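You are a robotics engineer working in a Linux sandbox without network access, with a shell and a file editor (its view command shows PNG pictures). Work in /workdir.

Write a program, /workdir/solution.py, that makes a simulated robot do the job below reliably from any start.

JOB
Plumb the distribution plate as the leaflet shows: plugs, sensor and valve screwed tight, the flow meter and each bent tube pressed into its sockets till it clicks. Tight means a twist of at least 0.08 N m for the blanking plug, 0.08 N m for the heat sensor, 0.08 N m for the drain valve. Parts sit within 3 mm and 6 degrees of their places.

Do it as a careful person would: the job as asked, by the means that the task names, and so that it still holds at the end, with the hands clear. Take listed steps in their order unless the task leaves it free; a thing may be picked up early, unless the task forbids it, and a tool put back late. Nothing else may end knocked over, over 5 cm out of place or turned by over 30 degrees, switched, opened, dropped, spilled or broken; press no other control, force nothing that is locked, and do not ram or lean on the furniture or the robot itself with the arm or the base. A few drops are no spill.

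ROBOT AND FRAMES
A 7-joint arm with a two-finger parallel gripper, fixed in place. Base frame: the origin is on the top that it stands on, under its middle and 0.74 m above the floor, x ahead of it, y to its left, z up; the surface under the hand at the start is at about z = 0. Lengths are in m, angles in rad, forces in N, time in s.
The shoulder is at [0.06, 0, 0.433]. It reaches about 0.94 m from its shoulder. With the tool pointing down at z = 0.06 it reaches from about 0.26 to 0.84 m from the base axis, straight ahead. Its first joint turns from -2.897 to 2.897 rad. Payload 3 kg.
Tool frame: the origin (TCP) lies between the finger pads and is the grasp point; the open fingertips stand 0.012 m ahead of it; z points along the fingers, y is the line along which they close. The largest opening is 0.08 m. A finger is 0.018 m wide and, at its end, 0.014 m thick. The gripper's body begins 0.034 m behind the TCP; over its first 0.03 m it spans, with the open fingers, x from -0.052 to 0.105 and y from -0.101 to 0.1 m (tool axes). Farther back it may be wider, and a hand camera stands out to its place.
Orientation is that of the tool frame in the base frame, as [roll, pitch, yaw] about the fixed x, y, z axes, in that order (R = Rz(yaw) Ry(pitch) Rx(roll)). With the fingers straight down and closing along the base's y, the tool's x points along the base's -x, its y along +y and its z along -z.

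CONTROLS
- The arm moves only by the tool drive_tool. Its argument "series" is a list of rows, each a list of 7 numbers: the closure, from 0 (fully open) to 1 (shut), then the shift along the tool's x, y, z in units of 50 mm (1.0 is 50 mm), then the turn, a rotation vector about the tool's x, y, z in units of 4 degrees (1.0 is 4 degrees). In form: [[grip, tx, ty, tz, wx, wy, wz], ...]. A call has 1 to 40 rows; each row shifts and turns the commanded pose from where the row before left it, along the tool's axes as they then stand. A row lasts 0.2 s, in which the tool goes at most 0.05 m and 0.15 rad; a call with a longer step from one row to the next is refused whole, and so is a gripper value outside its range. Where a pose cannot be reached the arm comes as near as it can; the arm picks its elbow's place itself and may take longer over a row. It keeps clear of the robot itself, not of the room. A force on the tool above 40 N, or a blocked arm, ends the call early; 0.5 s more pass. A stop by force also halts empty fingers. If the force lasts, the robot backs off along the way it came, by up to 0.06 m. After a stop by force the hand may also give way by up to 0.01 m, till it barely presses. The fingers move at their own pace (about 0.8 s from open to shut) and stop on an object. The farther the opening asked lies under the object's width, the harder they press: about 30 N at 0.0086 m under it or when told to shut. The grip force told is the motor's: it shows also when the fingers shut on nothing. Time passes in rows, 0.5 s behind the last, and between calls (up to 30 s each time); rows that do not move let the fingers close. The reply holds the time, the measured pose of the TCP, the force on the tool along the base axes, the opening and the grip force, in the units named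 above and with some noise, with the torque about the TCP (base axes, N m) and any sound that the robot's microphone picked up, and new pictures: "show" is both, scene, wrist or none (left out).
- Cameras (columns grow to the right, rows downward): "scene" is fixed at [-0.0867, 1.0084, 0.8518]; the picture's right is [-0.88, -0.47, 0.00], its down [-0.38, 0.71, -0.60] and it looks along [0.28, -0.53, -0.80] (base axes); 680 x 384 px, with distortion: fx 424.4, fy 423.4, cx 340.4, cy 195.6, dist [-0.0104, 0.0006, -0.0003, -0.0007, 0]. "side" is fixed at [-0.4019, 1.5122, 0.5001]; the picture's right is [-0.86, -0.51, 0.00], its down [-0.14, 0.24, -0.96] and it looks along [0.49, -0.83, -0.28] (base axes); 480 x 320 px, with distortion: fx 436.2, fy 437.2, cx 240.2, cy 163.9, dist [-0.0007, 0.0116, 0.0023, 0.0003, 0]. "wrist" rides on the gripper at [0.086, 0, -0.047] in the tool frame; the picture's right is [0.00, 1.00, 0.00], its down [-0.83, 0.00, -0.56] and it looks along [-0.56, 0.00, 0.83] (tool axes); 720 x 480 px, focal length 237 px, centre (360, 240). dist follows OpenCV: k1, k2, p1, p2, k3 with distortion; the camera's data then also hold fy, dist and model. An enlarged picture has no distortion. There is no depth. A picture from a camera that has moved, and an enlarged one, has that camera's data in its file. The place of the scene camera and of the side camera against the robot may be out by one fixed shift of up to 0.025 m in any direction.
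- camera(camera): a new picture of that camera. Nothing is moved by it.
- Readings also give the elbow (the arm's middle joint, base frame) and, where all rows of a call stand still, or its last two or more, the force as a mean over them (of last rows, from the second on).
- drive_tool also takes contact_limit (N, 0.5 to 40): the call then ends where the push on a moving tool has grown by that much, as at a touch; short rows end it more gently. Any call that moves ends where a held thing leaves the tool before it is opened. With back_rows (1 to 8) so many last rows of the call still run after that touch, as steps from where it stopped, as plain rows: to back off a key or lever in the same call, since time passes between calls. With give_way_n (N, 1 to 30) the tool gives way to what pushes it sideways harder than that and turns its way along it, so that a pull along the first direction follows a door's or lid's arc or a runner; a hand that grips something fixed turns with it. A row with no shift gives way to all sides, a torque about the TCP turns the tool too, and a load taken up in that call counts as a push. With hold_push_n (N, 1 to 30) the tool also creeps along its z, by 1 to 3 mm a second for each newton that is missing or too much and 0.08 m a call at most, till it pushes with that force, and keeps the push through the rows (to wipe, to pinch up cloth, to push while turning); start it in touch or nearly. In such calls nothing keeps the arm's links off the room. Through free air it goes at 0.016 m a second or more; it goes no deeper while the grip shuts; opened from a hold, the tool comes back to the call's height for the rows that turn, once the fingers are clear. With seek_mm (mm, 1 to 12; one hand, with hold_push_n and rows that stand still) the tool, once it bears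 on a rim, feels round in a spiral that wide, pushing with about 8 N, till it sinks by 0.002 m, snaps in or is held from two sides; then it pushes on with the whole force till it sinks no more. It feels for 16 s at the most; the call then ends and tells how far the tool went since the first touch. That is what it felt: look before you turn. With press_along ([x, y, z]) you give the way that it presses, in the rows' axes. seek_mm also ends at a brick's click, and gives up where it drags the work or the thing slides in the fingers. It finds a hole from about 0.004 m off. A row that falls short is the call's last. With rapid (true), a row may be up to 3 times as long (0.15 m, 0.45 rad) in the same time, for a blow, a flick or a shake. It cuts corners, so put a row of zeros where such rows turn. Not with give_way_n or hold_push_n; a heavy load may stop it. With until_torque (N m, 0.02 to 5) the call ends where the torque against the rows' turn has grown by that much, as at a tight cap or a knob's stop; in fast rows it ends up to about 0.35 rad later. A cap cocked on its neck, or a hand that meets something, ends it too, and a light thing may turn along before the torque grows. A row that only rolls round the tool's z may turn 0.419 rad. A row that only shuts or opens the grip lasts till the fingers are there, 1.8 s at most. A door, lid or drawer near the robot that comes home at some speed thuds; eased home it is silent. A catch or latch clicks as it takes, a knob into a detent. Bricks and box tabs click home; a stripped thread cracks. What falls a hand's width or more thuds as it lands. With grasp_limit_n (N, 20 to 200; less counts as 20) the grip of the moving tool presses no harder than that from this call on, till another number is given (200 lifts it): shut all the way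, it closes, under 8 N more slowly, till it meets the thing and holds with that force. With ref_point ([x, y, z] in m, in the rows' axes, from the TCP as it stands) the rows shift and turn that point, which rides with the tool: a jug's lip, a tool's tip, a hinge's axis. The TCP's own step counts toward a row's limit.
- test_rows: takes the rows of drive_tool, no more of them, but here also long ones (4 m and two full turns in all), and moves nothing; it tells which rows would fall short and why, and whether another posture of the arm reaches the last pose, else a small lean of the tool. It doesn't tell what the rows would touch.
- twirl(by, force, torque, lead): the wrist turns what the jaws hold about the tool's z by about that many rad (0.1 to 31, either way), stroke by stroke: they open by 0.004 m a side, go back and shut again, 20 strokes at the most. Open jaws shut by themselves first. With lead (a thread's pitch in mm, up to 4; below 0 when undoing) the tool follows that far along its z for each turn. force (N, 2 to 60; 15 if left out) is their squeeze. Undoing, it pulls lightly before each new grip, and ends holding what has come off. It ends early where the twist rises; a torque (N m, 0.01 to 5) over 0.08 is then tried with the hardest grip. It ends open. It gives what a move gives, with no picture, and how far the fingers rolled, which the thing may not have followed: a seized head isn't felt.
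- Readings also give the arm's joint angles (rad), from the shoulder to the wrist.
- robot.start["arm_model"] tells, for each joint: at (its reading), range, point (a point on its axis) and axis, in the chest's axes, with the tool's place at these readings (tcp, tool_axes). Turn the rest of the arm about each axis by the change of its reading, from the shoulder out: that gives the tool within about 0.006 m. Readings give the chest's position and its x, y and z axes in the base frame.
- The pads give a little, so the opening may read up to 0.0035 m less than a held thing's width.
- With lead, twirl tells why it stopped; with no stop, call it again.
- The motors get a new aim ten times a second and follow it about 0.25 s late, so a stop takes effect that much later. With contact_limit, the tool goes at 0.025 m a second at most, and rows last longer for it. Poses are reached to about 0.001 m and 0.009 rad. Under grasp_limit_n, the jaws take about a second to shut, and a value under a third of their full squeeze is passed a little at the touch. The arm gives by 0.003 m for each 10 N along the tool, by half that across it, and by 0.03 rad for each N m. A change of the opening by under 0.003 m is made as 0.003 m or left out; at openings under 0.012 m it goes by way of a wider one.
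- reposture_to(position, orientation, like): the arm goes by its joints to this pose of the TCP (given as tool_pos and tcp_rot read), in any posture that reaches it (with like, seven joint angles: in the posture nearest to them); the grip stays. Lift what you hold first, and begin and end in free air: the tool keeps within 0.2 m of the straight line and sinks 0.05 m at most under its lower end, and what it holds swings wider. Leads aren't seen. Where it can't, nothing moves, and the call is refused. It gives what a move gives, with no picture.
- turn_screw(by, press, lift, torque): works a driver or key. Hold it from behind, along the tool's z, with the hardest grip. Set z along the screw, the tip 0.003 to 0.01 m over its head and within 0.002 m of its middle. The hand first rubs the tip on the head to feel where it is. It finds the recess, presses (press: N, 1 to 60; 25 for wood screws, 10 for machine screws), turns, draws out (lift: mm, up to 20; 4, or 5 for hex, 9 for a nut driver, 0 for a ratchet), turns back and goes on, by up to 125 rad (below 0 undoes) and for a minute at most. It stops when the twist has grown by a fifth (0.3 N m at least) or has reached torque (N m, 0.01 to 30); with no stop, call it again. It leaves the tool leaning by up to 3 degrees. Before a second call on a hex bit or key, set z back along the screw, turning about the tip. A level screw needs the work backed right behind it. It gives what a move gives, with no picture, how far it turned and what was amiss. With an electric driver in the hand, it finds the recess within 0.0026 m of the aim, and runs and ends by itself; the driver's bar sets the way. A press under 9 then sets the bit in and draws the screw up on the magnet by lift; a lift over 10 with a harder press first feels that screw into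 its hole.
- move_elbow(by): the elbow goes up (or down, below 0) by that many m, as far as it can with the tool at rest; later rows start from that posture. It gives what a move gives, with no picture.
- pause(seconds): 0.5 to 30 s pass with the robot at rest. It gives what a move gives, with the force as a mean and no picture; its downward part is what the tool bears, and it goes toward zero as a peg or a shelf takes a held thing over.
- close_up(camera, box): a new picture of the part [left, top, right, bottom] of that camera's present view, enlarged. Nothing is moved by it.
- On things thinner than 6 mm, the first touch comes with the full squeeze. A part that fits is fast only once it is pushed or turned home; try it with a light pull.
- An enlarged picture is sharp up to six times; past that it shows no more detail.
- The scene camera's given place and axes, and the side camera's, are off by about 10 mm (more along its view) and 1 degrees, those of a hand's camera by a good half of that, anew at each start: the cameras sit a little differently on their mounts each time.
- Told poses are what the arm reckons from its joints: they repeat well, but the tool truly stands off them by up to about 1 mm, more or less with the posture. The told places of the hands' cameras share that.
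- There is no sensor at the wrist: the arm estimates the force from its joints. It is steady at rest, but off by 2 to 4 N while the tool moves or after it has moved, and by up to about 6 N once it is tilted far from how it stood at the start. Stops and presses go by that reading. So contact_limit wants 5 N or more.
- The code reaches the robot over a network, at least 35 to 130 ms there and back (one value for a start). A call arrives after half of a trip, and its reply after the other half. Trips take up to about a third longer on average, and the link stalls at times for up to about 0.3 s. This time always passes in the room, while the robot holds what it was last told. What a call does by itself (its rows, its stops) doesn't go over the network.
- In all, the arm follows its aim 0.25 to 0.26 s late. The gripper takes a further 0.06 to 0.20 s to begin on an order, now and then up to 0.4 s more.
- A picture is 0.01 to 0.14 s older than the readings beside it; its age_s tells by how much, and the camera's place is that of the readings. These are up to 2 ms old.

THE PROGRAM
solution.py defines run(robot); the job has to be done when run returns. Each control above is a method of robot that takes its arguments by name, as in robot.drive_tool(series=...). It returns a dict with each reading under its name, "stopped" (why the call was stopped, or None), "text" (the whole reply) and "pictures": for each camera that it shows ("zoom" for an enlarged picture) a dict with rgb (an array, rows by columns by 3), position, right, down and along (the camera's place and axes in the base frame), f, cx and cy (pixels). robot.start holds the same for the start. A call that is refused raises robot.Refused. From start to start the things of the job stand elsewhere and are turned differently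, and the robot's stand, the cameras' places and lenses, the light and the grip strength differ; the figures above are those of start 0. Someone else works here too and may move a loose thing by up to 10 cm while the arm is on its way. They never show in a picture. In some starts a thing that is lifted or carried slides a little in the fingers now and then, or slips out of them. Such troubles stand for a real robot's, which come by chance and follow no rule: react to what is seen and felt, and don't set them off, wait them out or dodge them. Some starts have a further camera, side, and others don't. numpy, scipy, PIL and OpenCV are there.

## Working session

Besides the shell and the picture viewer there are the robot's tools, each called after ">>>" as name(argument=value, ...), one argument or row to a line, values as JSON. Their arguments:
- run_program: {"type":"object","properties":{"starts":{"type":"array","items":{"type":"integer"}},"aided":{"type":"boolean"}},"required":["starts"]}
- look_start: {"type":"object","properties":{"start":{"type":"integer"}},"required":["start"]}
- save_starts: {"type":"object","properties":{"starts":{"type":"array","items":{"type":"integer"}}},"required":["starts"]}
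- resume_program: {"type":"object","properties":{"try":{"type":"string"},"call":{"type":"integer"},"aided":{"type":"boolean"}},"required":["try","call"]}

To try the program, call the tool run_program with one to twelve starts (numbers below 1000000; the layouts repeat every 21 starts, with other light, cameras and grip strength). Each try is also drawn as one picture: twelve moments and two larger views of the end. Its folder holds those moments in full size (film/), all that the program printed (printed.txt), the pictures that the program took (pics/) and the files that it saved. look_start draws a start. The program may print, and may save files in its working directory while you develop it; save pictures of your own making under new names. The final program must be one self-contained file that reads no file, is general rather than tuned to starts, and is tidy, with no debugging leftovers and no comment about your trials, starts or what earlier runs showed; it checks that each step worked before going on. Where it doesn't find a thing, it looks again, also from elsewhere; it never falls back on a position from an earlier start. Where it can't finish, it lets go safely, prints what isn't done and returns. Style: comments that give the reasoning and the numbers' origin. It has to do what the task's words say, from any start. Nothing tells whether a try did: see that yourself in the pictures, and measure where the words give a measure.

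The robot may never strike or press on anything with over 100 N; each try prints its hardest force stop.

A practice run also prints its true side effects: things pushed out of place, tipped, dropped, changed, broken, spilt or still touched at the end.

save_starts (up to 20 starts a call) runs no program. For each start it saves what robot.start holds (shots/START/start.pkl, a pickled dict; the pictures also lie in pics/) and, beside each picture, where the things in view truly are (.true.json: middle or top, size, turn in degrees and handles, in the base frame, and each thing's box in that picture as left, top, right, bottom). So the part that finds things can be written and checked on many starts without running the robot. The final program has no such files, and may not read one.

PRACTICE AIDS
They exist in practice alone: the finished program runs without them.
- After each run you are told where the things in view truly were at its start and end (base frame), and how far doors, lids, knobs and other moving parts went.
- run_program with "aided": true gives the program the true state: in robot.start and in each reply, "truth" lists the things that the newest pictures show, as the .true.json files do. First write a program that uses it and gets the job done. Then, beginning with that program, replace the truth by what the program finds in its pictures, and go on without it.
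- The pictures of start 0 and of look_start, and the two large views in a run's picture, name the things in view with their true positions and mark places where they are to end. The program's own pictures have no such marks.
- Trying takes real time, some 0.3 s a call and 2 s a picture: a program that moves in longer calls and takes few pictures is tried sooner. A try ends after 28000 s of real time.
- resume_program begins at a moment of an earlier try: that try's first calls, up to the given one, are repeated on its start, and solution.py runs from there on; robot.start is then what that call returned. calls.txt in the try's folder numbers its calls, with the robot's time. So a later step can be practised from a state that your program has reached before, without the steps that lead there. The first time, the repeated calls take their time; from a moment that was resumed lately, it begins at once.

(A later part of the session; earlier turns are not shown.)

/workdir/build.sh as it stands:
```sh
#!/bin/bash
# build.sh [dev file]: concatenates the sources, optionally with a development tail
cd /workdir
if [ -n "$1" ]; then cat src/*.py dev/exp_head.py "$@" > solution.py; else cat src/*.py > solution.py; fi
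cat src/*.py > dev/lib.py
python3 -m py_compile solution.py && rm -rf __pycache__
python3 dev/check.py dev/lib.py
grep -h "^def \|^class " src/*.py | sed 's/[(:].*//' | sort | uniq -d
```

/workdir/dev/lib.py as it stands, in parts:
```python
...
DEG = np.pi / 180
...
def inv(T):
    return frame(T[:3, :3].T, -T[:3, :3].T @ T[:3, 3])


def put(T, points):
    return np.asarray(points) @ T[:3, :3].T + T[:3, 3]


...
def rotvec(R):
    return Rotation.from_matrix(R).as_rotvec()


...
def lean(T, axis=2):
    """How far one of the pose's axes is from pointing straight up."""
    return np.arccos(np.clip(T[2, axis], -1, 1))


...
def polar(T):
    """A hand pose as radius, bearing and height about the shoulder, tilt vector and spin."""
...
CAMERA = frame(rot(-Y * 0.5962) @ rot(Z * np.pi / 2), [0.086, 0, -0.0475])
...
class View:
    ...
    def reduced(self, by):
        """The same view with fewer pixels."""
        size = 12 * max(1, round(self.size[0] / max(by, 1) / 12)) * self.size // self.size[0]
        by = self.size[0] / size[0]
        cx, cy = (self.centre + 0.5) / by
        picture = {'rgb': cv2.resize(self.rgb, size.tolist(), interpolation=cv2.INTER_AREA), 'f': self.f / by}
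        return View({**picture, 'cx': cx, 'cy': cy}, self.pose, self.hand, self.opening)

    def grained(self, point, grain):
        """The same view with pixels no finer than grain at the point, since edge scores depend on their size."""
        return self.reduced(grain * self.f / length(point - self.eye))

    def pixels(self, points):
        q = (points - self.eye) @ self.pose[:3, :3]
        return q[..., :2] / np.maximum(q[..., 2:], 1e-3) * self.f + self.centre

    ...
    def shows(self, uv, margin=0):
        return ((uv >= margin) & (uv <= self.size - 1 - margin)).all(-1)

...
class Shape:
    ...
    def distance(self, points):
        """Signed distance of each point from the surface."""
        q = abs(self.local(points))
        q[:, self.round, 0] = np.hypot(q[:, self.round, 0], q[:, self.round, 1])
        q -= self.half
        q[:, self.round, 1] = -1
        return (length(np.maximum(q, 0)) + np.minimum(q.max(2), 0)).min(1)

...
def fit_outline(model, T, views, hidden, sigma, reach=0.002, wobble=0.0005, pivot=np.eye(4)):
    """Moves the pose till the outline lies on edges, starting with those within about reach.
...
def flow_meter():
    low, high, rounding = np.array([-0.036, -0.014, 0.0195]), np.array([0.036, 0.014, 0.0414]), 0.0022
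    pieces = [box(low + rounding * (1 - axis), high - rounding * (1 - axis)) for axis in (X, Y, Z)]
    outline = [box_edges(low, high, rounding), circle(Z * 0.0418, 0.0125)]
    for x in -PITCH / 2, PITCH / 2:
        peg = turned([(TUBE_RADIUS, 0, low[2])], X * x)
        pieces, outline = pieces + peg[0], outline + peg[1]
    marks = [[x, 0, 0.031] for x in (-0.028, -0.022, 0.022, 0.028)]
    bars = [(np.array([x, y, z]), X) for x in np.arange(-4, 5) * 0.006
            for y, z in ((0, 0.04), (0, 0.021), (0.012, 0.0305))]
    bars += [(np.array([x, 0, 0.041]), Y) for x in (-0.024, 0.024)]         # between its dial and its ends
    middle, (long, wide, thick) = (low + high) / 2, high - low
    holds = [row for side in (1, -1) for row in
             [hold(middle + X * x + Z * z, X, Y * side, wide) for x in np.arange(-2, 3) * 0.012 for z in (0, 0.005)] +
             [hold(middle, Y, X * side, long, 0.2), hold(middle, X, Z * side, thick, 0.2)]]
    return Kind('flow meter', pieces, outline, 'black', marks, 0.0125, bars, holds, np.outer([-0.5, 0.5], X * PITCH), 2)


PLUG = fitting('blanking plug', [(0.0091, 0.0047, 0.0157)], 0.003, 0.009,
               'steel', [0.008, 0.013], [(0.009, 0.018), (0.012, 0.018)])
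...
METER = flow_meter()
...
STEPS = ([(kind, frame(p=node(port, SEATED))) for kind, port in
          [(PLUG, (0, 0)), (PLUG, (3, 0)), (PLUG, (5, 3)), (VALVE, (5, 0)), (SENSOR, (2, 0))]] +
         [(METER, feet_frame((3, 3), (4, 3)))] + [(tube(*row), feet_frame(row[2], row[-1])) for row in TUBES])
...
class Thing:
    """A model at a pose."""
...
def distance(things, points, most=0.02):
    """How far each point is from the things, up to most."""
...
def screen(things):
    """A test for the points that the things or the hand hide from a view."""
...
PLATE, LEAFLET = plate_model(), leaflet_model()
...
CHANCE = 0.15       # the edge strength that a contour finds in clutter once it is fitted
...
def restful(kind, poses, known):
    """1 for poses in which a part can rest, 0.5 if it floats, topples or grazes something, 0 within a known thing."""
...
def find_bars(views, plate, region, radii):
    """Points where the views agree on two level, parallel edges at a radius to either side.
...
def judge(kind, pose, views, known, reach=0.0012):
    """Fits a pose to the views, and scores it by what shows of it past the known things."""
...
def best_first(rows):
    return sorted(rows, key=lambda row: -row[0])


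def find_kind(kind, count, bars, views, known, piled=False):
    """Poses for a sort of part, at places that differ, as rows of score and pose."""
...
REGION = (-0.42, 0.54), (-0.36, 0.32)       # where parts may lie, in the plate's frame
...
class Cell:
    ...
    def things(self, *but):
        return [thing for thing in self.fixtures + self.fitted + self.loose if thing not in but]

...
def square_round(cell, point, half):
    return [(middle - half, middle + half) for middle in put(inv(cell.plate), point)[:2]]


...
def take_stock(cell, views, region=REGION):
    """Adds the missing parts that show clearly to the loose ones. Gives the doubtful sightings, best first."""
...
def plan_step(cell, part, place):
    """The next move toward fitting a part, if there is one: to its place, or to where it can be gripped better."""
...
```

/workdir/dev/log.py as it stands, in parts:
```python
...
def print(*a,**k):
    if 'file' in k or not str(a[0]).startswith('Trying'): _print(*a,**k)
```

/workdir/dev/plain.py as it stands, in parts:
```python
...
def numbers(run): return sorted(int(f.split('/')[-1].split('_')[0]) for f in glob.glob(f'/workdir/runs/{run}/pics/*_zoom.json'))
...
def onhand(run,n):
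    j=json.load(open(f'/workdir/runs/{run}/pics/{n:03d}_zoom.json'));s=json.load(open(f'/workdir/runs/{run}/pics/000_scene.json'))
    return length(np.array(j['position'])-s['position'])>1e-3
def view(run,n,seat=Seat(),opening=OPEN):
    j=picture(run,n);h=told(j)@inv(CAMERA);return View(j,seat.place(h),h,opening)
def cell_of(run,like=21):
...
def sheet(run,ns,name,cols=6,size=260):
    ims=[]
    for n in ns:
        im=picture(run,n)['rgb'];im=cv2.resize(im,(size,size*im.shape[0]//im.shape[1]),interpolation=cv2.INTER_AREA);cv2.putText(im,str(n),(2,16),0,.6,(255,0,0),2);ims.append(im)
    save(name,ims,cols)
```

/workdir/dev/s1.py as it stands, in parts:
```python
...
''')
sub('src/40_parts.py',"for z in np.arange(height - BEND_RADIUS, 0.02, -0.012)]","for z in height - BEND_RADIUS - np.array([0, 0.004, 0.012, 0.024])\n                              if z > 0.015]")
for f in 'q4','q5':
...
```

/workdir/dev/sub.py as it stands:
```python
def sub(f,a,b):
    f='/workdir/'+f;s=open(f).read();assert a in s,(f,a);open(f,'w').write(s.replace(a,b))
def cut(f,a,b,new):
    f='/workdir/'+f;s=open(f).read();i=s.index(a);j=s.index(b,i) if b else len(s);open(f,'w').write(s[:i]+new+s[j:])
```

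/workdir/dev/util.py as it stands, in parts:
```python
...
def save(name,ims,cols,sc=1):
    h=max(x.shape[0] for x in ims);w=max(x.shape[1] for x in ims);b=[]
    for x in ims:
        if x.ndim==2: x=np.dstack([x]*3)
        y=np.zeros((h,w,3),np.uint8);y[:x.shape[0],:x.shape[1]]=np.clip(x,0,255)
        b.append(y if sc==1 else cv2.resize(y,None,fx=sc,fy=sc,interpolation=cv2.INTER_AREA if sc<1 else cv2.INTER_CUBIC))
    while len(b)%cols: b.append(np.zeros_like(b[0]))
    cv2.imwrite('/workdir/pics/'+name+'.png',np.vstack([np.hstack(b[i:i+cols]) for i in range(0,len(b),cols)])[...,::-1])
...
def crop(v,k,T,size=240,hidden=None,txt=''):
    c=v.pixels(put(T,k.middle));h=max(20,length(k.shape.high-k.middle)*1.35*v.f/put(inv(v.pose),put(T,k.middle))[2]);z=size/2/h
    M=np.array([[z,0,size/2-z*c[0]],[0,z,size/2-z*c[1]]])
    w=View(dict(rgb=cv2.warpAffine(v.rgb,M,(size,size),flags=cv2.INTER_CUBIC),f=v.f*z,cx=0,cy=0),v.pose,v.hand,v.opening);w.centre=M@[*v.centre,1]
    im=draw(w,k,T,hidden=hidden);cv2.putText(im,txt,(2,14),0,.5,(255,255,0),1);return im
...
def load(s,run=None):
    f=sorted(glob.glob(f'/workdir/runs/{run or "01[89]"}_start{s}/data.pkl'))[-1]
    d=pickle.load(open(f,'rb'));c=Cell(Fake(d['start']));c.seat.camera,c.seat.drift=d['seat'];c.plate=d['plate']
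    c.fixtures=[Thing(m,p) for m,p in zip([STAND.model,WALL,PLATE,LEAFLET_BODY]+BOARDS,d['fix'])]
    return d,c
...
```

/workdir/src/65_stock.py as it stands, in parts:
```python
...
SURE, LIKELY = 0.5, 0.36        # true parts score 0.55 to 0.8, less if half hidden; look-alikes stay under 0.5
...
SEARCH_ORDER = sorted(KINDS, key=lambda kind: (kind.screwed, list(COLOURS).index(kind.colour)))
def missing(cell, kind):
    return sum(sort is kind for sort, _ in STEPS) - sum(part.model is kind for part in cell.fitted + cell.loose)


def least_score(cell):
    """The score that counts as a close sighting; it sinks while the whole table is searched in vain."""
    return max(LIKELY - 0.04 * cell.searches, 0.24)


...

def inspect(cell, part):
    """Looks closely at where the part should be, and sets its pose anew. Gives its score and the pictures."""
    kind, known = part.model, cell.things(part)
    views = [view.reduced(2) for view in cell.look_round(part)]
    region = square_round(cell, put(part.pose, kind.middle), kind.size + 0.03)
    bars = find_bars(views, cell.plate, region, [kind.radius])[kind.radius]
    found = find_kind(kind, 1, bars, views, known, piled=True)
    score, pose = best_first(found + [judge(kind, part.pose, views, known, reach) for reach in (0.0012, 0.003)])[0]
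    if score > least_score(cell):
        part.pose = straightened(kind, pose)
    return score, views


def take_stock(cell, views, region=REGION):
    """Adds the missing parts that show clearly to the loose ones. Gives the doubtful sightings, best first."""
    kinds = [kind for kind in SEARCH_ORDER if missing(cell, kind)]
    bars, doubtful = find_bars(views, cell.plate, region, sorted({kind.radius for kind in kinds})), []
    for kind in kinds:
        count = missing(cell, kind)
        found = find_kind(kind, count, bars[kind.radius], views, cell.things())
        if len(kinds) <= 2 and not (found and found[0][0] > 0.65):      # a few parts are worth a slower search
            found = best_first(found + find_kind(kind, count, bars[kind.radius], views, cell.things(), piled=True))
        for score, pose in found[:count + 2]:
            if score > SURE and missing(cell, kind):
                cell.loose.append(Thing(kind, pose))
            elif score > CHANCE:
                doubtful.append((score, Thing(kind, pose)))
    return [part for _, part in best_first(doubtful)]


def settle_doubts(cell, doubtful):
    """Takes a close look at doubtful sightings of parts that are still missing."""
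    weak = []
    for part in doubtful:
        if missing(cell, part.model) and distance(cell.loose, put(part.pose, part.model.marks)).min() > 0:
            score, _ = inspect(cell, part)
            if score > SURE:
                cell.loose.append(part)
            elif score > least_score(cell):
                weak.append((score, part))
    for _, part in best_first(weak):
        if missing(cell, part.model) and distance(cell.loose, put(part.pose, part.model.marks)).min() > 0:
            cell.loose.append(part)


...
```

View /workdir/pics/a114.png

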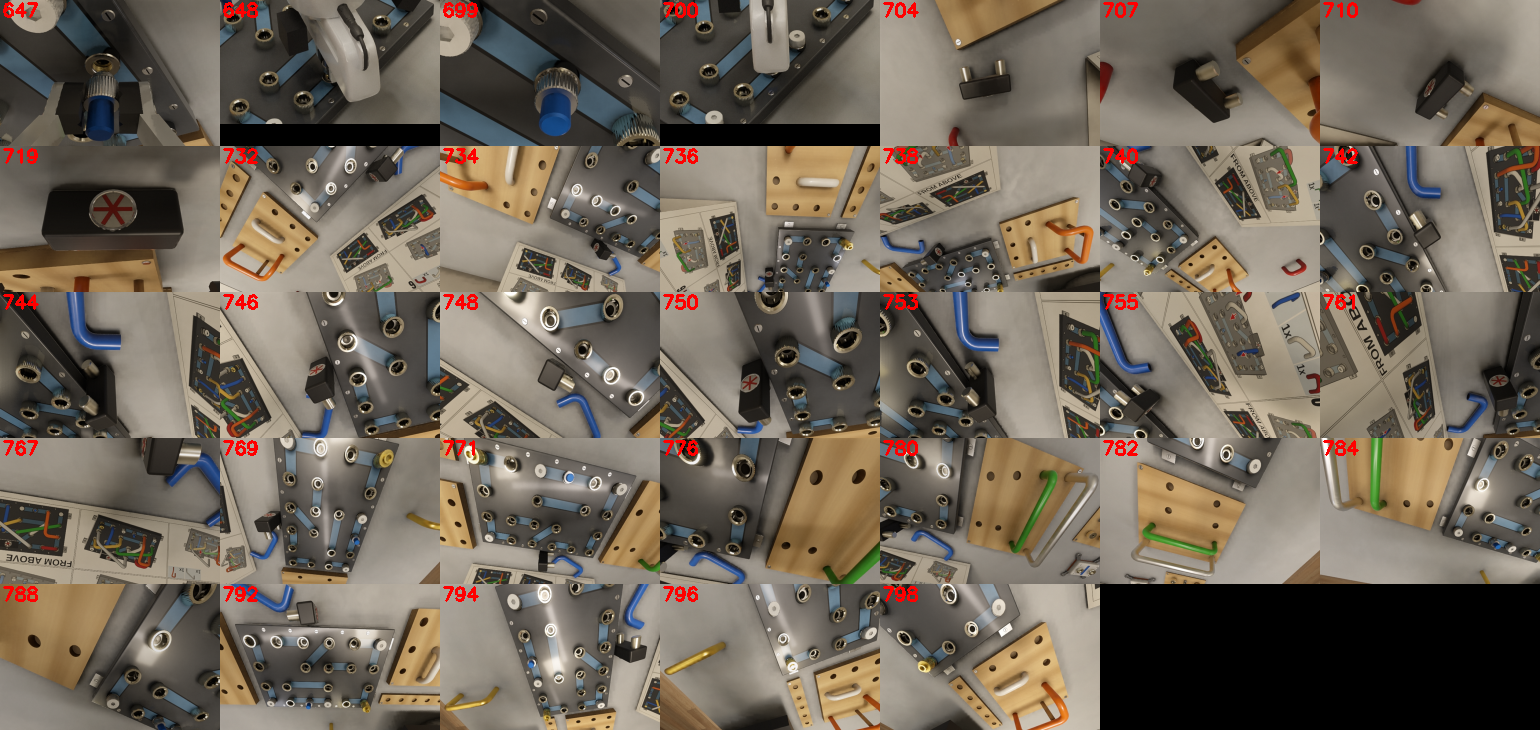

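```bash
cd /workdir; cat > /tmp/ed.py <<'EOF'
from sub import *
sub('src/40_parts.py','''# between its dial and its ends
''','''# between its dial and its ends
    bars += [(np.array([x, 0, 0.0305]), along) for x in (-0.036, 0.036) for along in (Y, Z)]        # its end faces
''')
EOF
cat > dev/m1.py <<'EOF'
from plain import *
import lib
R='040_start114';c=cell_of(R)
c.fitted=[Thing(k,c.plate@p) for k,p in STEPS[:5]]
for ns,half in ([732,734,736,738,740],.17),([742,744,746],.07),([748,750,753],.07),([755,761,767],.07):
    V=[view(R,n,c.seat) for n in ns]
    if half<.1: V=[v.reduced(2) for v in V]
    bars=find_bars(V,c.plate,square_round(c,[.388,.474,.036],half),[METER.radius])[METER.radius]
    for piled in (False,True):
        t=time.time();f=find_kind(METER,1,bars,V,c.things(),piled)
        print(ns,piled,[('%.2f'%s,(put(T,[0,0,.0207])*1e3).round(),round(lean(T,0)/DEG)) for s,T in f[:2]],'%.0fs'%(time.time()-t))
    if ns[0]==742: pickle.dump(f[0][1],open('/tmp/meter114.pkl','wb'))
EOF
cd dev; echo before; python3 m1.py; PYTHONPATH=. python3 /tmp/ed.py; cd ..; ./build.sh; cd dev; echo after; python3 m1.py
```

```text
before
[732, 734, 736, 738, 740] False [('0.65', array([388., 474.,  35.]), 1), ('0.27', array([346., 427.,  22.]), 91)] 3s
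[732, 734, 736, 738, 740] True [('0.65', array([388., 474.,  35.]), 1), ('0.23', array([503., 307.,  24.]), 89)] 5s
[742, 744, 746] False [('0.52', array([387., 473.,  36.]), 2), ('0.20', array([350., 472.,  60.]), 87)] 2s
[742, 744, 746] True [('0.22', array([356., 489.,  46.]), 83), ('0.20', array([390., 484.,  22.]), 86)] 3s
[748, 750, 753] False [('0.25', array([347., 407.,  41.]), 85), ('0.23', array([391., 513.,  17.]), 86)] 2s
[748, 750, 753] True [('0.22', array([347., 405.,  48.]), 98), ('0.21', array([441., 454., 133.]), 29)] 3s
[755, 761, 767] False [('0.58', array([387., 475.,  35.]), 179), ('0.35', array([358., 406.,  47.]), 94)] 2s
[755, 761, 767] True [('0.32', array([357., 419.,  46.]), 88), ('0.27', array([368., 521.,  40.]), 101)] 4s
after
[732, 734, 736, 738, 740] False [('0.65', array([388., 474.,  35.]), 179), ('0.26', array([346., 428.,  22.]), 91)] 3s
[732, 734, 736, 738, 740] True [('0.65', array([388., 474.,  35.]), 179), ('0.23', array([322., 572.,  52.]), 91)] 6s
[742, 744, 746] False [('0.52', array([387., 473.,  36.]), 2), ('0.18', array([356., 489.,  44.]), 80)] 2s
[742, 744, 746] True [('0.52', array([387., 473.,  36.]), 2), ('0.21', array([356., 489.,  46.]), 82)] 4s
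[748, 750, 753] False [('0.57', array([388., 474.,  35.]), 180), ('0.19', array([347., 407.,  49.]), 93)] 2s
[748, 750, 753] True [('0.57', array([388., 474.,  36.]), 0), ('0.23', array([347., 405.,  45.]), 93)] 4s
[755, 761, 767] False [('0.58', array([387., 475.,  35.]), 179), ('0.27', array([368., 521.,  40.]), 101)] 2s
[755, 761, 767] True [('0.58', array([387., 475.,  35.]), 179), ('0.27', array([368., 520.,  40.]), 101)] 4s
```

```bash
cd /workdir; cat > dev/m2.py <<'EOF'
from plain import *
import lib
R='040_start114';c=cell_of(R)
ns=[n for n in numbers(R) if onhand(R,n)][1:17];V=[view(R,n,c.seat) for n in ns]
take_stock(c,V);print([(p.model.name,(put(p.pose,p.model.middle)*1e3).round()) for p in c.loose])
old=[p for p in c.loose if p.model.name=='blue tube'][0]
c.loose=[p for p in c.loose if p.model.name.split()[0] in('blue','white','green','silver','orange')]
c.fitted=[Thing(k,c.plate@p) for k,p in STEPS[:5]]
T=pickle.load(open('/tmp/meter114.pkl','rb'))
V=[view(R,n,c.seat) for n in [732,734,736,738,740]]
print('meter with stale blue',judge(METER,T,V,c.things())[0],restful(METER,T[None],c.things()))
for p in c.loose: print(p.model.name,judge(p.model,p.pose,V,c.things(p))[0],[int(v.shows(v.pixels(put(p.pose,p.model.middle)))) for v in V])
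c.loose.remove(old)
take_stock(c,V,square_round(c,[.388,.474,0],.17));print([(p.model.name,(put(p.pose,p.model.middle)*1e3).round()) for p in c.loose])
pickle.dump([(p.model.name,p.pose) for p in c.loose],open('/tmp/loose114.pkl','wb'))
m=[p for p in c.loose if p.model is METER][0]
t=time.time();r=plan_step(c,m,c.plate@STEPS[5][1]);print(r and (r.cost,lean(r.goal)/DEG,[b.model.name for b in r.blockers]),time.time()-t)
print([(lean(r)/DEG,lean(r,0)/DEG) for r in METER.rests])
EOF
cd dev; python3 m2.py
```

```text
[('green tube', array([278., 756.,  38.])), ('red tube', array([435., 310.,  24.])), ('orange tube', array([323., 107.,  51.])), ('blue tube', array([413., 492.,  23.])), ('gold tube', array([162., 585.,  37.])), ('flow meter', array([450.,  99.,  13.])), ('white tube', array([299., 200.,  28.])), ('silver tube', array([280., 804.,  49.])), ('heat sensor', array([141., 338.,  16.])), ('drain valve', array([467., 199.,  18.])), ('blanking plug', array([391., 292.,   7.])), ('blanking plug', array([105., 466.,   7.])), ('blanking plug', array([318.,  23.,   7.]))]
meter with stale blue 0.3564138958737322 [0.61]
green tube 0.0 [0, 0, 0, 0, 0]
orange tube 0.7243094134307181 [1, 0, 0, 1, 1]
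blue tube 0.026140081776899207 [1, 1, 1, 1, 1]
white tube 0.614284581899628 [1, 1, 1, 1, 1]
silver tube 0.0 [0, 0, 0, 0, 0]
[('green tube', array([278., 756.,  38.])), ('orange tube', array([323., 107.,  51.])), ('white tube', array([299., 200.,  28.])), ('silver tube', array([280., 804.,  49.])), ('blue tube', array([430., 555.,   7.])), ('flow meter', array([388., 474.,  35.]))]
(np.float64(1.1735861853836362), np.float64(0.017097701991041776), []) 0.5092158317565918
[(np.float64(0.0), np.float64(90.0)), (np.float64(70.70668960982479), np.float64(90.0)), (np.float64(70.70668957196325), np.float64(90.0)), (np.float64(78.04065216734067), np.float64(168.04065216734065)), (np.float64(78.04065216734067), np.float64(11.959347832659345)), (np.float64(90.0), np.float64(90.0)), (np.float64(90.0), np.float64(90.0)), (np.float64(135.00000004051424), np.float64(90.0))]
```

```bash
cd /workdir; cat > /tmp/ed.py <<'EOF'
from sub import *
sub('src/65_stock.py','''def inspect(cell, part):''','''def sightings(kind, count, bars, views, known, thorough=True):
    """Rows of score and pose. A thorough search goes on among piled-up poses unless it has a very clear one."""
    found = find_kind(kind, count, bars[kind.radius], views, known)
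    if thorough and not (found and found[0][0] > 0.65):
        found += find_kind(kind, count, bars[kind.radius], views, known, piled=True)
    return best_first(found)


def inspect(cell, part):''')
sub('src/65_stock.py','''    bars = find_bars(views, cell.plate, region, [kind.radius])[kind.radius]
    found = find_kind(kind, 1, bars, views, known, piled=True)
''','''    found = sightings(kind, 1, find_bars(views, cell.plate, region, [kind.radius]), views, known)
''')
cut('src/65_stock.py','def take_stock(','def settle_doubts','''def strike_off_moved(cell, views):
    """Forgets the loose parts that do not show where they were, since what falls may hit its neighbours.

    Gives them as rows of score and part, for a close look.
    """
    rows = [(judge(part.model, part.pose, views, cell.things(part))[0], part) for part in cell.loose
            if sum(view.shows(view.pixels(put(part.pose, part.model.middle)), 10) for view in views) >= 3]
    rows = [(score, part) for score, part in rows if score < LIKELY]
    for _, part in rows:
        cell.loose.remove(part)
    return rows


def take_stock(cell, views, region=REGION):
    """Adds the missing parts that show clearly to the loose ones. Gives the doubtful sightings, best first."""
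    doubtful = strike_off_moved(cell, views)
    kinds = [kind for kind in SEARCH_ORDER if missing(cell, kind)]
    bars = find_bars(views, cell.plate, region, sorted({kind.radius for kind in kinds}))
    for kind in kinds:
        count = missing(cell, kind)
        for score, pose in sightings(kind, count, bars, views, cell.things(), len(kinds) <= 3)[:count + 2]:
            if score > SURE and missing(cell, kind) and is_new(cell, kind, pose):
                cell.loose.append(Thing(kind, pose))
            elif score > CHANCE:
                doubtful.append((score, Thing(kind, pose)))
    return [part for _, part in best_first(doubtful)]


''')
sub('src/65_stock.py','distance(cell.loose, put(part.pose, part.model.marks)).min() > 0','is_new(cell, part.model, part.pose)')
sub('src/65_stock.py','''def least_score(cell):''','''def is_new(cell, kind, pose):
    """Whether a sighting is not just another one of a part that is known."""
    return distance(cell.loose, put(pose, kind.marks)).min() > 0


def least_score(cell):''')
EOF
cd dev; PYTHONPATH=. python3 /tmp/ed.py; cd ..; ./build.sh; sed -n '/^def settle_doubts/,/^def search_table/p' src/65_stock.py
cat > dev/m3.py <<'EOF'
from plain import *
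R='040_start113';ns=numbers(R);print(ns[:70]);sheet(R,[n for n in ns if onhand(R,n)][17:59],'a113',7,220)
EOF
cd dev; python3 m3.py
```

```text
def settle_doubts(cell, doubtful):
    """Takes a close look at doubtful sightings of parts that are still missing."""
    weak = []
    for part in doubtful:
        if missing(cell, part.model) and is_new(cell, part.model, part.pose):
            score, _ = inspect(cell, part)
            if score > SURE:
                cell.loose.append(part)
            elif score > least_score(cell):
                weak.append((score, part))
    for _, part in best_first(weak):
        if missing(cell, part.model) and is_new(cell, part.model, part.pose):
            cell.loose.append(part)


def search_table(cell):
[3, 5, 8, 10, 12, 13, 16, 18, 20, 23, 24, 26, 28, 31, 33, 34, 37, 39, 41, 44, 45, 48, 50, 54, 57, 59, 62, 64, 67, 69, 75, 91, 92, 96, 97, 159, 160, 164, 166, 168, 174, 187, 188, 192, 193, 246, 247, 252, 254, 257, 265, 270, 272, 274, 276, 279, 283, 288, 300, 301, 313, 315, 317, 324, 331, 333, 336, 341, 347, 350]
```

View /workdir/pics/a113.png

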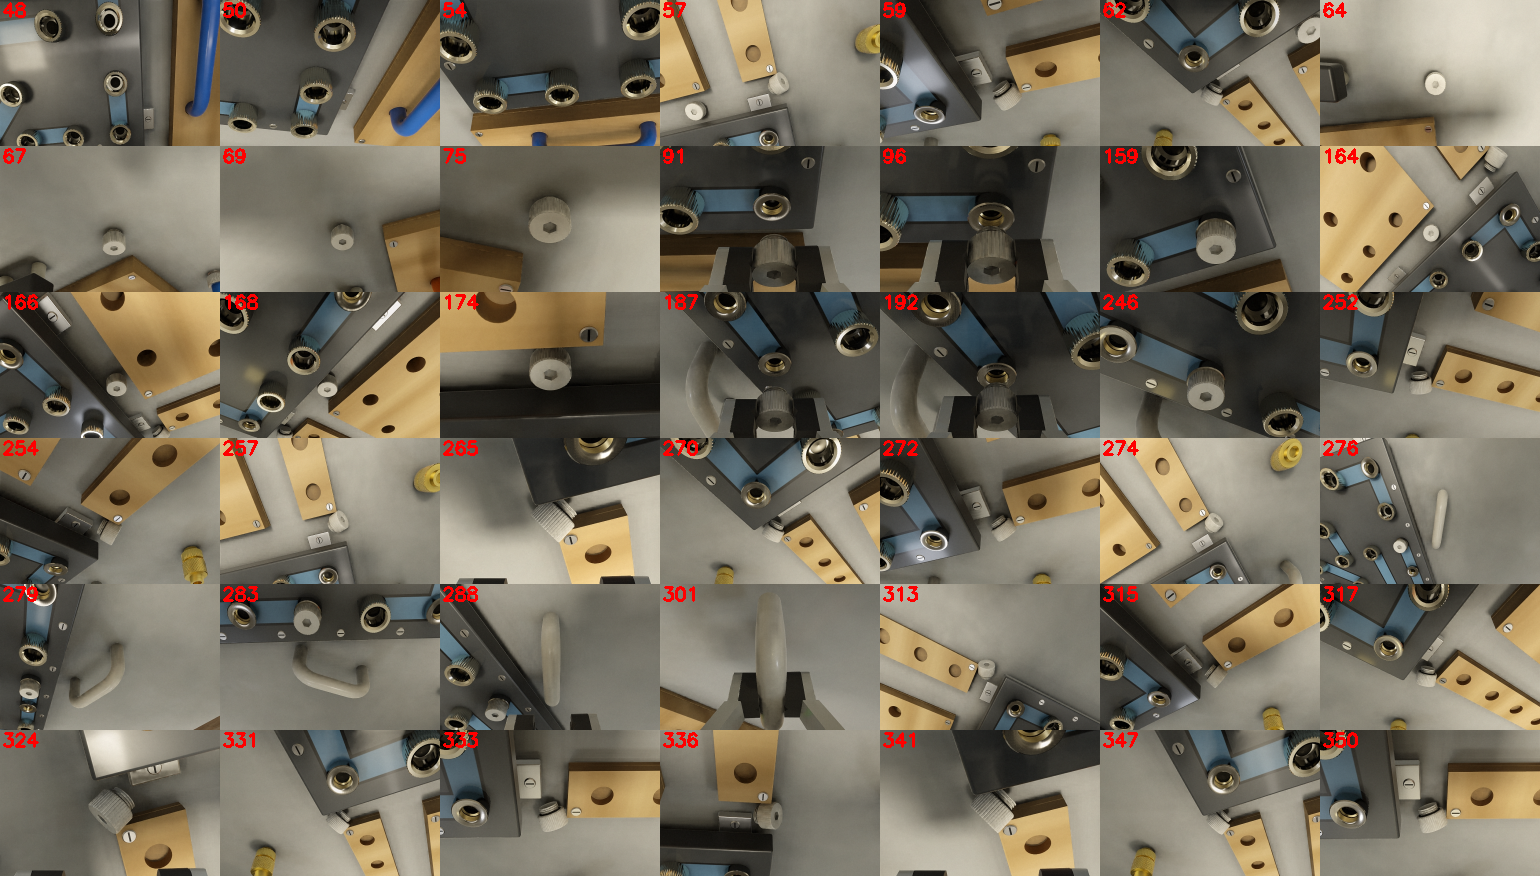

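```bash
cd /workdir; cat > dev/m4.py <<'EOF'
from plain import *
R='040_start113';c=cell_of(R);ims=[]
for ns,last in ([252,254,257],265),([270,272,274],None),([313,315,317],324),([331,333,336],341):
    V=[view(R,n,c.seat).reduced(2) for n in ns]
    s,T=sightings(PLUG,1,find_bars(V,c.plate,square_round(c,[.323,.077,0],.045),[PLUG.radius]),V,c.things())[0]
    print(ns,'%.2f'%s,put(T,PLUG.middle)*1e3,T[:3,2],lean(T)/DEG)
    ims+=[crop(v,PLUG,T,hidden=screen(c.things())) for v in V]
    if last:
        v=view(R,last,c.seat,.026).grained(put(T,PLUG.middle),.0005)
        sigma=np.array([0.0015]*3+[0.0003/PLUG.size]*3)
        P,found,seen=fit_outline(PLUG,T,V+[v],screen(c.things()),sigma,.0012,.0008)
        print('   ',found/seen,seen,(P[:3,3]-T[:3,3])*1e3)
        ims+=[crop(v,PLUG,T,hidden=screen(c.things())),crop(v,PLUG,P,hidden=screen(c.things()))]
    else: ims+=[0*ims[0]]*2
save('b113',ims,5)
EOF
cd dev; python3 m4.py
```

```text
[252, 254, 257] 0.51 [322.1   75.66   9.  ] [-0.84  0.36  0.4 ] 66.40735340767807
    [0.55 0.57 0.65 0.1 ] [13.36 10.5  14.25 11.06] [-0.1  -0.17 -0.02]
[270, 272, 274] 0.52 [322.37  75.67   9.75] [-0.82  0.36  0.45] 63.363044254980046
[313, 315, 317] 0.54 [322.44  75.11   9.59] [-0.85  0.34  0.4 ] 66.34504930567317
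    [0.71 0.6  0.47 0.14] [14.56 11.53 13.35 12.34] [-0.16  0.17 -0.22]
[331, 333, 336] 0.52 [321.19  74.84   8.19] [-0.84  0.35  0.41] 65.78128004763552
    [0.5  0.61 0.65 0.09] [10.95 12.78 13.64 11.27] [-0.01  0.04  0.02]
```

View /workdir/pics/b113.png

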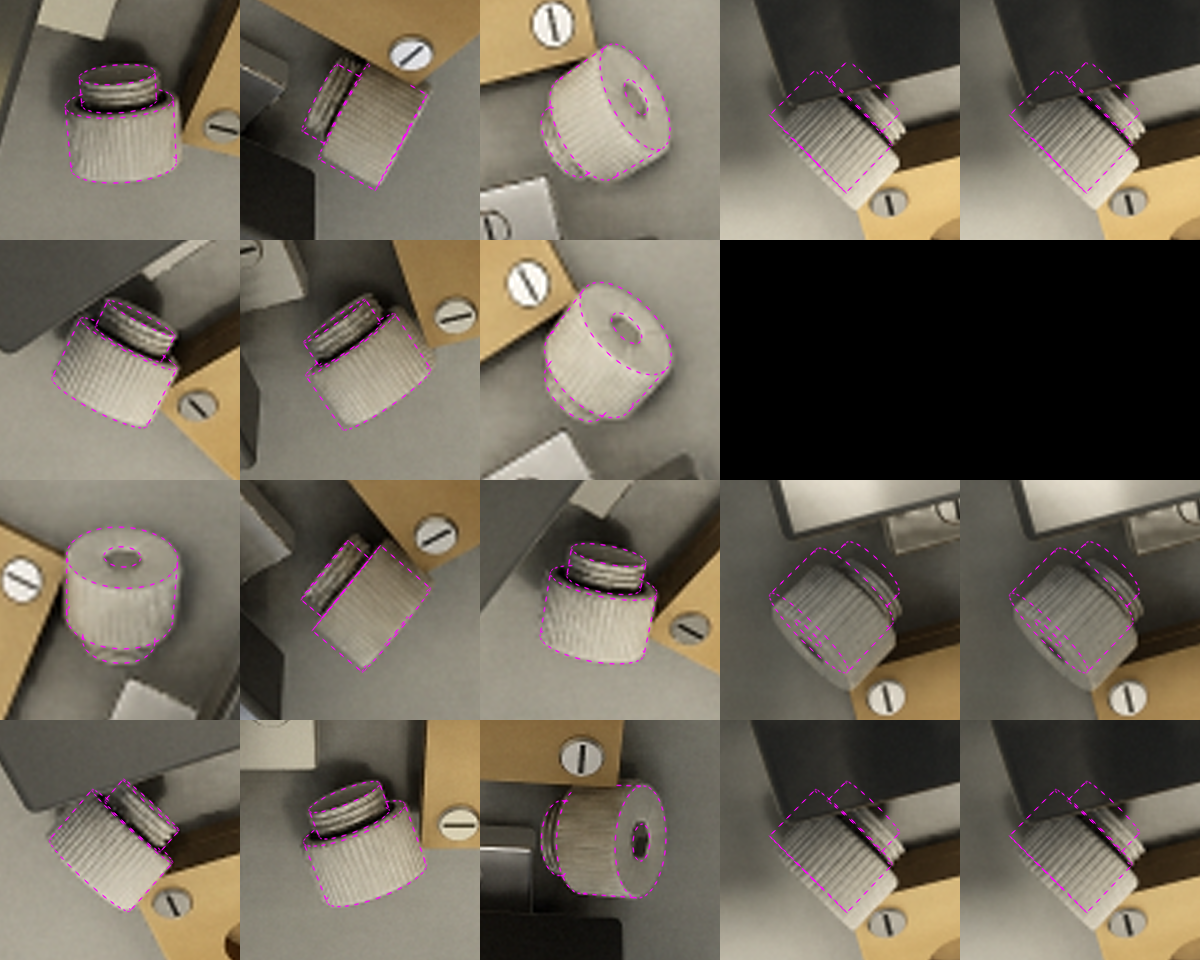

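```bash
cd /workdir; cat > dev/m5.py <<'EOF'
import glob,re,numpy as np
rows=[]
for f in sorted(glob.glob('/workdir/runs/03[0-9]_*/log.txt')):
    L=open(f).read().split('\n')
    for i,l in enumerate(L):
        if 'hover [' in l:
            a,b,c=[np.array(x.split(),float) for x in re.findall(r'\[([^\]]*)\]',l)]
            wo='wrist out' in L[i-1];nxt=L[i+1][10:70]
            pl=[x for x in L[max(0,i-6):i] if ' plan ' in x or ' aside ' in x]
            rows.append((a[-1]/np.mean(a[:-1]),np.linalg.norm(c),wo,f.split('/')[3],pl[-1][10:45] if pl else '',nxt,b[-1]))
r=np.array([x[:3] for x in rows],float)
for wo in 0,1:
    s=r[r[:,2]==wo];print(wo,len(s),np.percentile(s[:,0],[2,5,10,25,50]).round(2),np.percentile(s[:,1],[50,75,90,98]).round(2))
for x in sorted(rows)[:45]:
    if x[0]>0.05: print('%.2f %.1f'%x[:2],*x[2:])
EOF
python3 dev/m5.py; cat runs/040_start113/pics/265_zoom.json; echo; cat runs/040_start113/pics/324_zoom.json
```

```text
{"position": [0.3901, 0.1347, 0.1172], "right": [0.5386, -0.8347, 0.1153], "down": [-0.745, -0.4078, 0.5279], "along": [-0.3936, -0.3701, -0.8415], "f": 967.9, "cx": 376.4, "cy": 107.0, "age_s": 0.112}
{"position": [0.3609, 0.1187, 0.1366], "right": [0.5319, -0.8386, 0.1182], "down": [-0.8274, -0.4849, 0.2832], "along": [-0.1802, -0.2484, -0.9518], "f": 962.4, "cx": 368.1, "cy": 109.8, "age_s": 0.116}Traceback (most recent call last):
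  File "/workdir/dev/m5.py", line 7, in <module>
    a,b,c=[np.array(x.split(),float) for x in re.findall(r'\[([^\]]*)\]',l)]
    ^^^^^
ValueError: not enough values to unpack (expected 3, got 2)
```

```bash
cd /workdir; grep -h "hover \[" runs/03[0-9]_*/log.txt | awk -F'[' 'NF!=4' | head -3; sed -i "s/if 'hover \[' in l:/if 'hover [' in l and l.count('[')==3:/" dev/m5.py; python3 dev/m5.py
```

```text
1063  876 DROP red hover [  4.9 434.9  48. ] plate [  20.53 -264.91   48.29]
2671 2177 DROP gold hover [ 15.6 491.4  65.4] plate [ -35.98 -254.32   65.72]
1398  592 DROP sensor hover [ 481.1 -196.    74.4] plate [-26.01 -74.74  74.42]
0 473 [0.55 0.78 0.85 0.93 0.99] [0.31 0.5  0.69 1.02]
1 67 [0.33 0.55 0.75 0.89 0.95] [0.32 0.46 0.64 1.6 ]
0.06 0.4 False 038_start21 plan meter 1.87 t28/60 hold [ 0.  0 EXC call 708 the flow meter has been moved | advance take la 24.0
0.31 0.5 True 038_start50  EXC call 1191 the silver tube has been moved | advance take  34.0
0.37 1.7 True 038_start50 plan silver 1.90 t29/60 hold [-20.  EXC call 1503 the silver tube has been moved | advance take  30.0
0.38 1.3 False 038_start26 plan silver 1.94 t53/39 hold [90.   EXC call 1333 the silver tube has been moved | advance take  31.0
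0.43 0.7 False 034_start54 plan valve 0.98 t0/0 hold [ 0.  0.  took call 267 w 19.7 short [-0.59  0.   -0.83] 14.0
0.48 0.4 False 038_start50 plan silver 2.71 t46/24 hold [90.   EXC call 1462 the silver tube is not in the fingers | advanc 27.0
0.49 0.4 False 030_start54 plan valve 1.19 t0/0 hold [ 0.  0.  took call 260 w 19.7 short [0.55 0.   0.08] 13.0
0.52 0.5 True 038_start50     STOP 1397 drive_tool stopped in row 1: the force on the t 33.0
0.62 0.9 False 039_start54 plan white 2.80 t30/53 hold [-35.   took call 209 w 13.7 short [-0.08  0.    0.18] 20.0
0.64 0.6 True 039_start57 plan white 2.75 t29/54 hold [-35.   took call 377 w 13.6 short [ 0.19  0.   -0.31] 21.0
0.65 0.2 True 038_start32 plan plug 3.85 t43/45 hold [0. 0. 9 took call 212 w 17.3 short [0.09 0.   0.59] 10.0
0.66 0.2 False 030_start50 plan plug 3.83 t6/21 hold [-1.  0.  took call 166 w 20.1 short [-0.2   0.    0.21] 9.0
0.67 0.3 False 038_start21 plan sensor 0.48 t0/0 hold [ 0.  0. took call 581 w 10.6 short [-0.19  0.    0.04] 15.0
0.71 0.4 False 030_start52 plan plug 0.38 t0/0 hold [ 0.  0. 1 took call 91 w 17.5 short [-0.35  0.    0.35] 15.0
0.71 0.1 False 038_start47 plan green 2.39 t30/59 hold [-79.   took call 1070 w 12.8 short [0.19 0.   0.6 ] 19.0
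0.72 0.2 False 038_start33 plan valve 3.04 t10/5 hold [ 0.  0. took call 546 w 36.7 short [ 0.29  0.   -0.72] 15.0
0.73 0.5 False 034_start52 plan plug 0.32 t0/0 hold [ 0.  0. 1 took call 100 w 17.8 short [-0.18  0.    0.21] 15.0
0.73 0.4 False 035_start57 plan white 2.57 t29/54 hold [-35.   took call 277 w 13.6 short [0.1  0.   0.01] 21.0
0.74 0.6 True 034_start52 plan plug 0.51 t0/0 hold [ 0.  0. 1 took call 18 w 17.5 short [-0.55  0.   -0.34] 15.0
0.75 0.2 False 034_start46 plan sensor 0.18 t0/0 hold [ 0.  0. took call 545 w 16.5 short [ 0.23  0.   -0.04] 17.0
0.75 0.3 False 030_start46 plan sensor 0.11 t0/0 hold [ 0.  0. took call 436 w 16.5 short [-0.03  0.    0.4 ] 17.0
0.75 0.1 False 030_start54 plan plug 0.28 t0/0 hold [ 0.  0. 1 took call 99 w 17.3 short [0.41 0.   0.03] 15.0
0.75 0.5 False 038_start50 plan plug 0.27 t0/0 hold [ 0.  0. 1 took call 19 w 17.7 short [ 0.41  0.   -0.39] 15.0
0.76 0.2 False 030_start50 plan plug 0.26 t0/0 hold [ 0.  0. 1 took call 221 w 17.3 short [ 0.35  0.   -0.02] 15.0
0.76 0.5 True 038_start33 plan plug 4.22 t29/47 hold [0. 0. 9 took call 167 w 17.8 short [ 0.44  0.   -0.39] 14.0
0.77 0.7 False 038_start33 plan silver 2.55 t49/40 hold [-90.  took call 1705 w 14.0 short [0.3 0.  0.6] 37.0
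0.79 1.0 False 038_start21 plan silver 2.19 t19/64 hold [90.   took call 1738 w 12.9 short [-0.74  0.    0.29] 27.0
0.80 0.5 False 038_start32 plan meter 0.09 t0/0 hold [ 0.  0.  took call 688 w 27.8 short [ 0.01  0.   -0.23] 23.0
0.80 1.9 True 038_start50 plan silver 1.97 t30/60 hold [-30.  EXC call 1311 the silver tube is not in the fingers | advanc 28.0
0.81 0.2 False 038_start41 plan plug 0.38 t0/0 hold [ 0.  0. 1 took call 107 w 17.5 short [ 0.31  0.   -0.5 ] 15.0
0.81 0.4 False 038_start47 plan meter 0.23 t4/0 hold [ 0.  0.  took call 451 w 71.7 short [-0.47  0.   -0.04] 26.0
0.82 0.3 False 030_start44 plan valve 2.27 t30/30 hold [ 0.  0 took call 309 w 20.1 short [0.06 0.   0.11] 21.0
0.82 0.2 True 038_start26 plan plug 0.51 t0/0 hold [ 0.  0. 1 took call 18 w 17.4 short [0.06 0.   0.35] 15.0
0.82 0.5 False 038_start21 plan valve 2.22 t48/34 hold [ 0.  0 took call 469 w 19.5 short [-0.35  0.   -0.32] 20.0
0.82 1.0 False 038_start47 plan meter 0.53 t12/14 hold [ 0.  0 took call 484 w 71.7 short [-0.32  0.    0.56] 27.0
0.82 0.1 False 038_start27 plan meter 1.79 t51/40 hold [ 0.  0 took call 684 w 71.8 short [0.49 0.   0.68] 23.0
0.82 0.4 False 038_start27 plan valve 2.29 t51/34 hold [ 0.  0 took call 358 w 19.5 short [-0.22  0.   -0.08] 20.0
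0.83 0.4 False 038_start33 plan plug 0.26 t0/0 hold [ 0.  0. 1 took call 24 w 17.5 short [-0.06  0.   -0.74] 15.0
0.83 0.2 False 034_start54 plan plug 0.26 t0/0 hold [ 0.  0. 1 took call 20 w 17.3 short [ 0.61  0.   -0.02] 15.0
```

```bash
cd /workdir; cat > dev/m6.py <<'EOF'
from plain import *
R='040_start113';c=cell_of(R);ims=[];print(rotvec((inv(CAMERA)@c.seat.camera)[:3,:3])/DEG,(inv(CAMERA)@c.seat.camera)[:3,3]*1e3,c.seat.drift)
for ns,last,at in ([64,67,69],75,[.363,-.257,0]),([164,166,168],174,[.392,.015,0]),([252,254,257],265,[.323,.077,0]),([313,315,317],324,[.323,.077,0]),([331,333,336],341,[.323,.077,0]):
    V=[view(R,n,c.seat).reduced(2) for n in ns]
    s,T=sightings(PLUG,1,find_bars(V,c.plate,square_round(c,at,.045),[PLUG.radius]),V,c.things())[0]
    v=view(R,last,c.seat,.026).grained(put(T,PLUG.middle),.0005)
    print(ns,'%.2f'%s,put(T,PLUG.middle)*1e3,'hover',polar(v.hand))
    for sg,reach,wob in (.0015,.0012,.0008),(.003,.003,.003),(.003,.002,.003):
        sigma=np.array([sg]*3+[0.0003/PLUG.size]*3)
        P,found,seen=fit_outline(PLUG,T,V+[v],screen(c.things()),sigma,reach,wob)
        print('   ',found/seen,(P[:3,3]-T[:3,3])*1e3)
print('plate as seen in single views')
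for n in [91,96,159,187,246,252,254,257,265,270,313,317,324,331,341]:
    v=view(R,n,c.seat,.026)
    P,found,seen=fit_outline(PLATE,c.plate,[v],screen([]),np.array([.003,.003,.0001,1e-4,1e-4,1e-4]),.003)
    print(n,polar(v.hand),(P[:3,3]-c.plate[:3,3])*1e3,found/(seen+1e-9),seen)
EOF
cd dev; python3 m6.py
```

```text
[0.25 0.27 0.46] [ 0.45 -0.71 -0.49] [-0.01 -0.    0.  ]
[64, 67, 69] 0.71 [ 362.03 -258.88    5.83] hover [ 0.4  -0.71  0.07 -0.    0.    3.36]
    [0.92 0.7  0.71 0.64] [-0.23 -0.    0.69]
    [0.93 0.71 0.72 0.66] [-0.3  -0.01  1.  ]
    [0.93 0.71 0.72 0.66] [-0.3  -0.01  1.  ]
[164, 166, 168] 0.74 [391.98  13.85   6.54] hover [ 0.33  0.04  0.07 -0.    0.    0.7 ]
    [0.93 0.73 0.71 0.57] [0.37 0.17 0.7 ]
    [0.92 0.7  0.7  0.66] [0.86 0.61 1.45]
    [0.91 0.7  0.7  0.66] [0.86 0.62 1.45]
[252, 254, 257] 0.51 [322.1   75.66   9.  ] hover [ 0.28  0.31  0.07 -0.1  -0.06  3.41]
    [0.55 0.57 0.65 0.1 ] [-0.1  -0.17 -0.02]
    [0.57 0.54 0.63 0.18] [-1.05 -0.01  0.67]
    [0.57 0.54 0.63 0.18] [-1.05 -0.01  0.67]
[313, 315, 317] 0.54 [322.44  75.11   9.59] hover [ 0.26  0.29  0.07 -0.03 -0.33  3.43]
    [0.71 0.6  0.47 0.14] [-0.16  0.17 -0.22]
    [0.61 0.57 0.42 0.6 ] [-1.92 -1.17  1.27]
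    [0.6  0.57 0.42 0.6 ] [-1.92 -1.17  1.27]
[331, 333, 336] 0.52 [321.19  74.84   8.19] hover [ 0.27  0.31  0.07 -0.1  -0.06  3.41]
    [0.5  0.61 0.65 0.09] [-0.01  0.04  0.02]
    [0.44 0.57 0.61 0.24] [-1.23  0.31  0.83]
    [0.44 0.57 0.6  0.23] [-1.23  0.33  0.81]
plate as seen in single views
91 [ 0.56  0.51  0.07  0.01 -0.    0.28] [0.86 0.07 0.01] [0.47] [21.65]
96 [ 0.56  0.51  0.06 -0.   -0.    0.28] [0.8  0.64 0.01] [0.34] [18.29]
159 [ 0.56  0.51  0.1  -0.    0.   -0.1 ] [0.9  0.31 0.01] [0.33] [25.95]
187 [ 0.42  0.41  0.07 -0.01 -0.    3.  ] [-0.64 -0.44  0.02] [0.48] [32.42]
246 [0.42 0.41 0.1  0.   0.   2.45] [-1.42  0.88  0.02] [0.34] [33.05]
252 [0.3  0.2  0.15 0.2  0.25 2.47] [-0.14 -0.39  0.  ] [0.65] [20.04]
254 [ 0.26  0.06  0.14  0.48 -0.08  1.4 ] [-1.59 -1.84 -0.01] [0.6] [16.4]
257 [ 0.32  0.33  0.16 -0.02  0.07  0.24] [0.25 0.23 0.  ] [0.69] [14.23]
265 [ 0.28  0.31  0.07 -0.1  -0.06  3.41] [-0.9  -0.44 -0.  ] [0.41] [6.31]
270 [0.31 0.26 0.15 0.04 0.31 3.01] [ 0.34 -0.1   0.01] [0.59] [26.39]
313 [ 0.32  0.18  0.16  0.03  0.06 -0.51] [-0.08 -0.11 -0.  ] [0.72] [20.88]
317 [0.31 0.23 0.15 0.12 0.29 2.74] [-0.03 -0.13  0.  ] [0.6] [23.79]
324 [ 0.26  0.29  0.07 -0.03 -0.33  3.43] [0. 0. 0.] [0.] [0]
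331 [ 0.31  0.29  0.15 -0.04  0.31  3.27] [-0.24  0.16  0.  ] [0.54] [22.45]
341 [ 0.27  0.31  0.07 -0.1  -0.06  3.41] [-1.23 -0.39 -0.  ] [0.38] [5.83]
```

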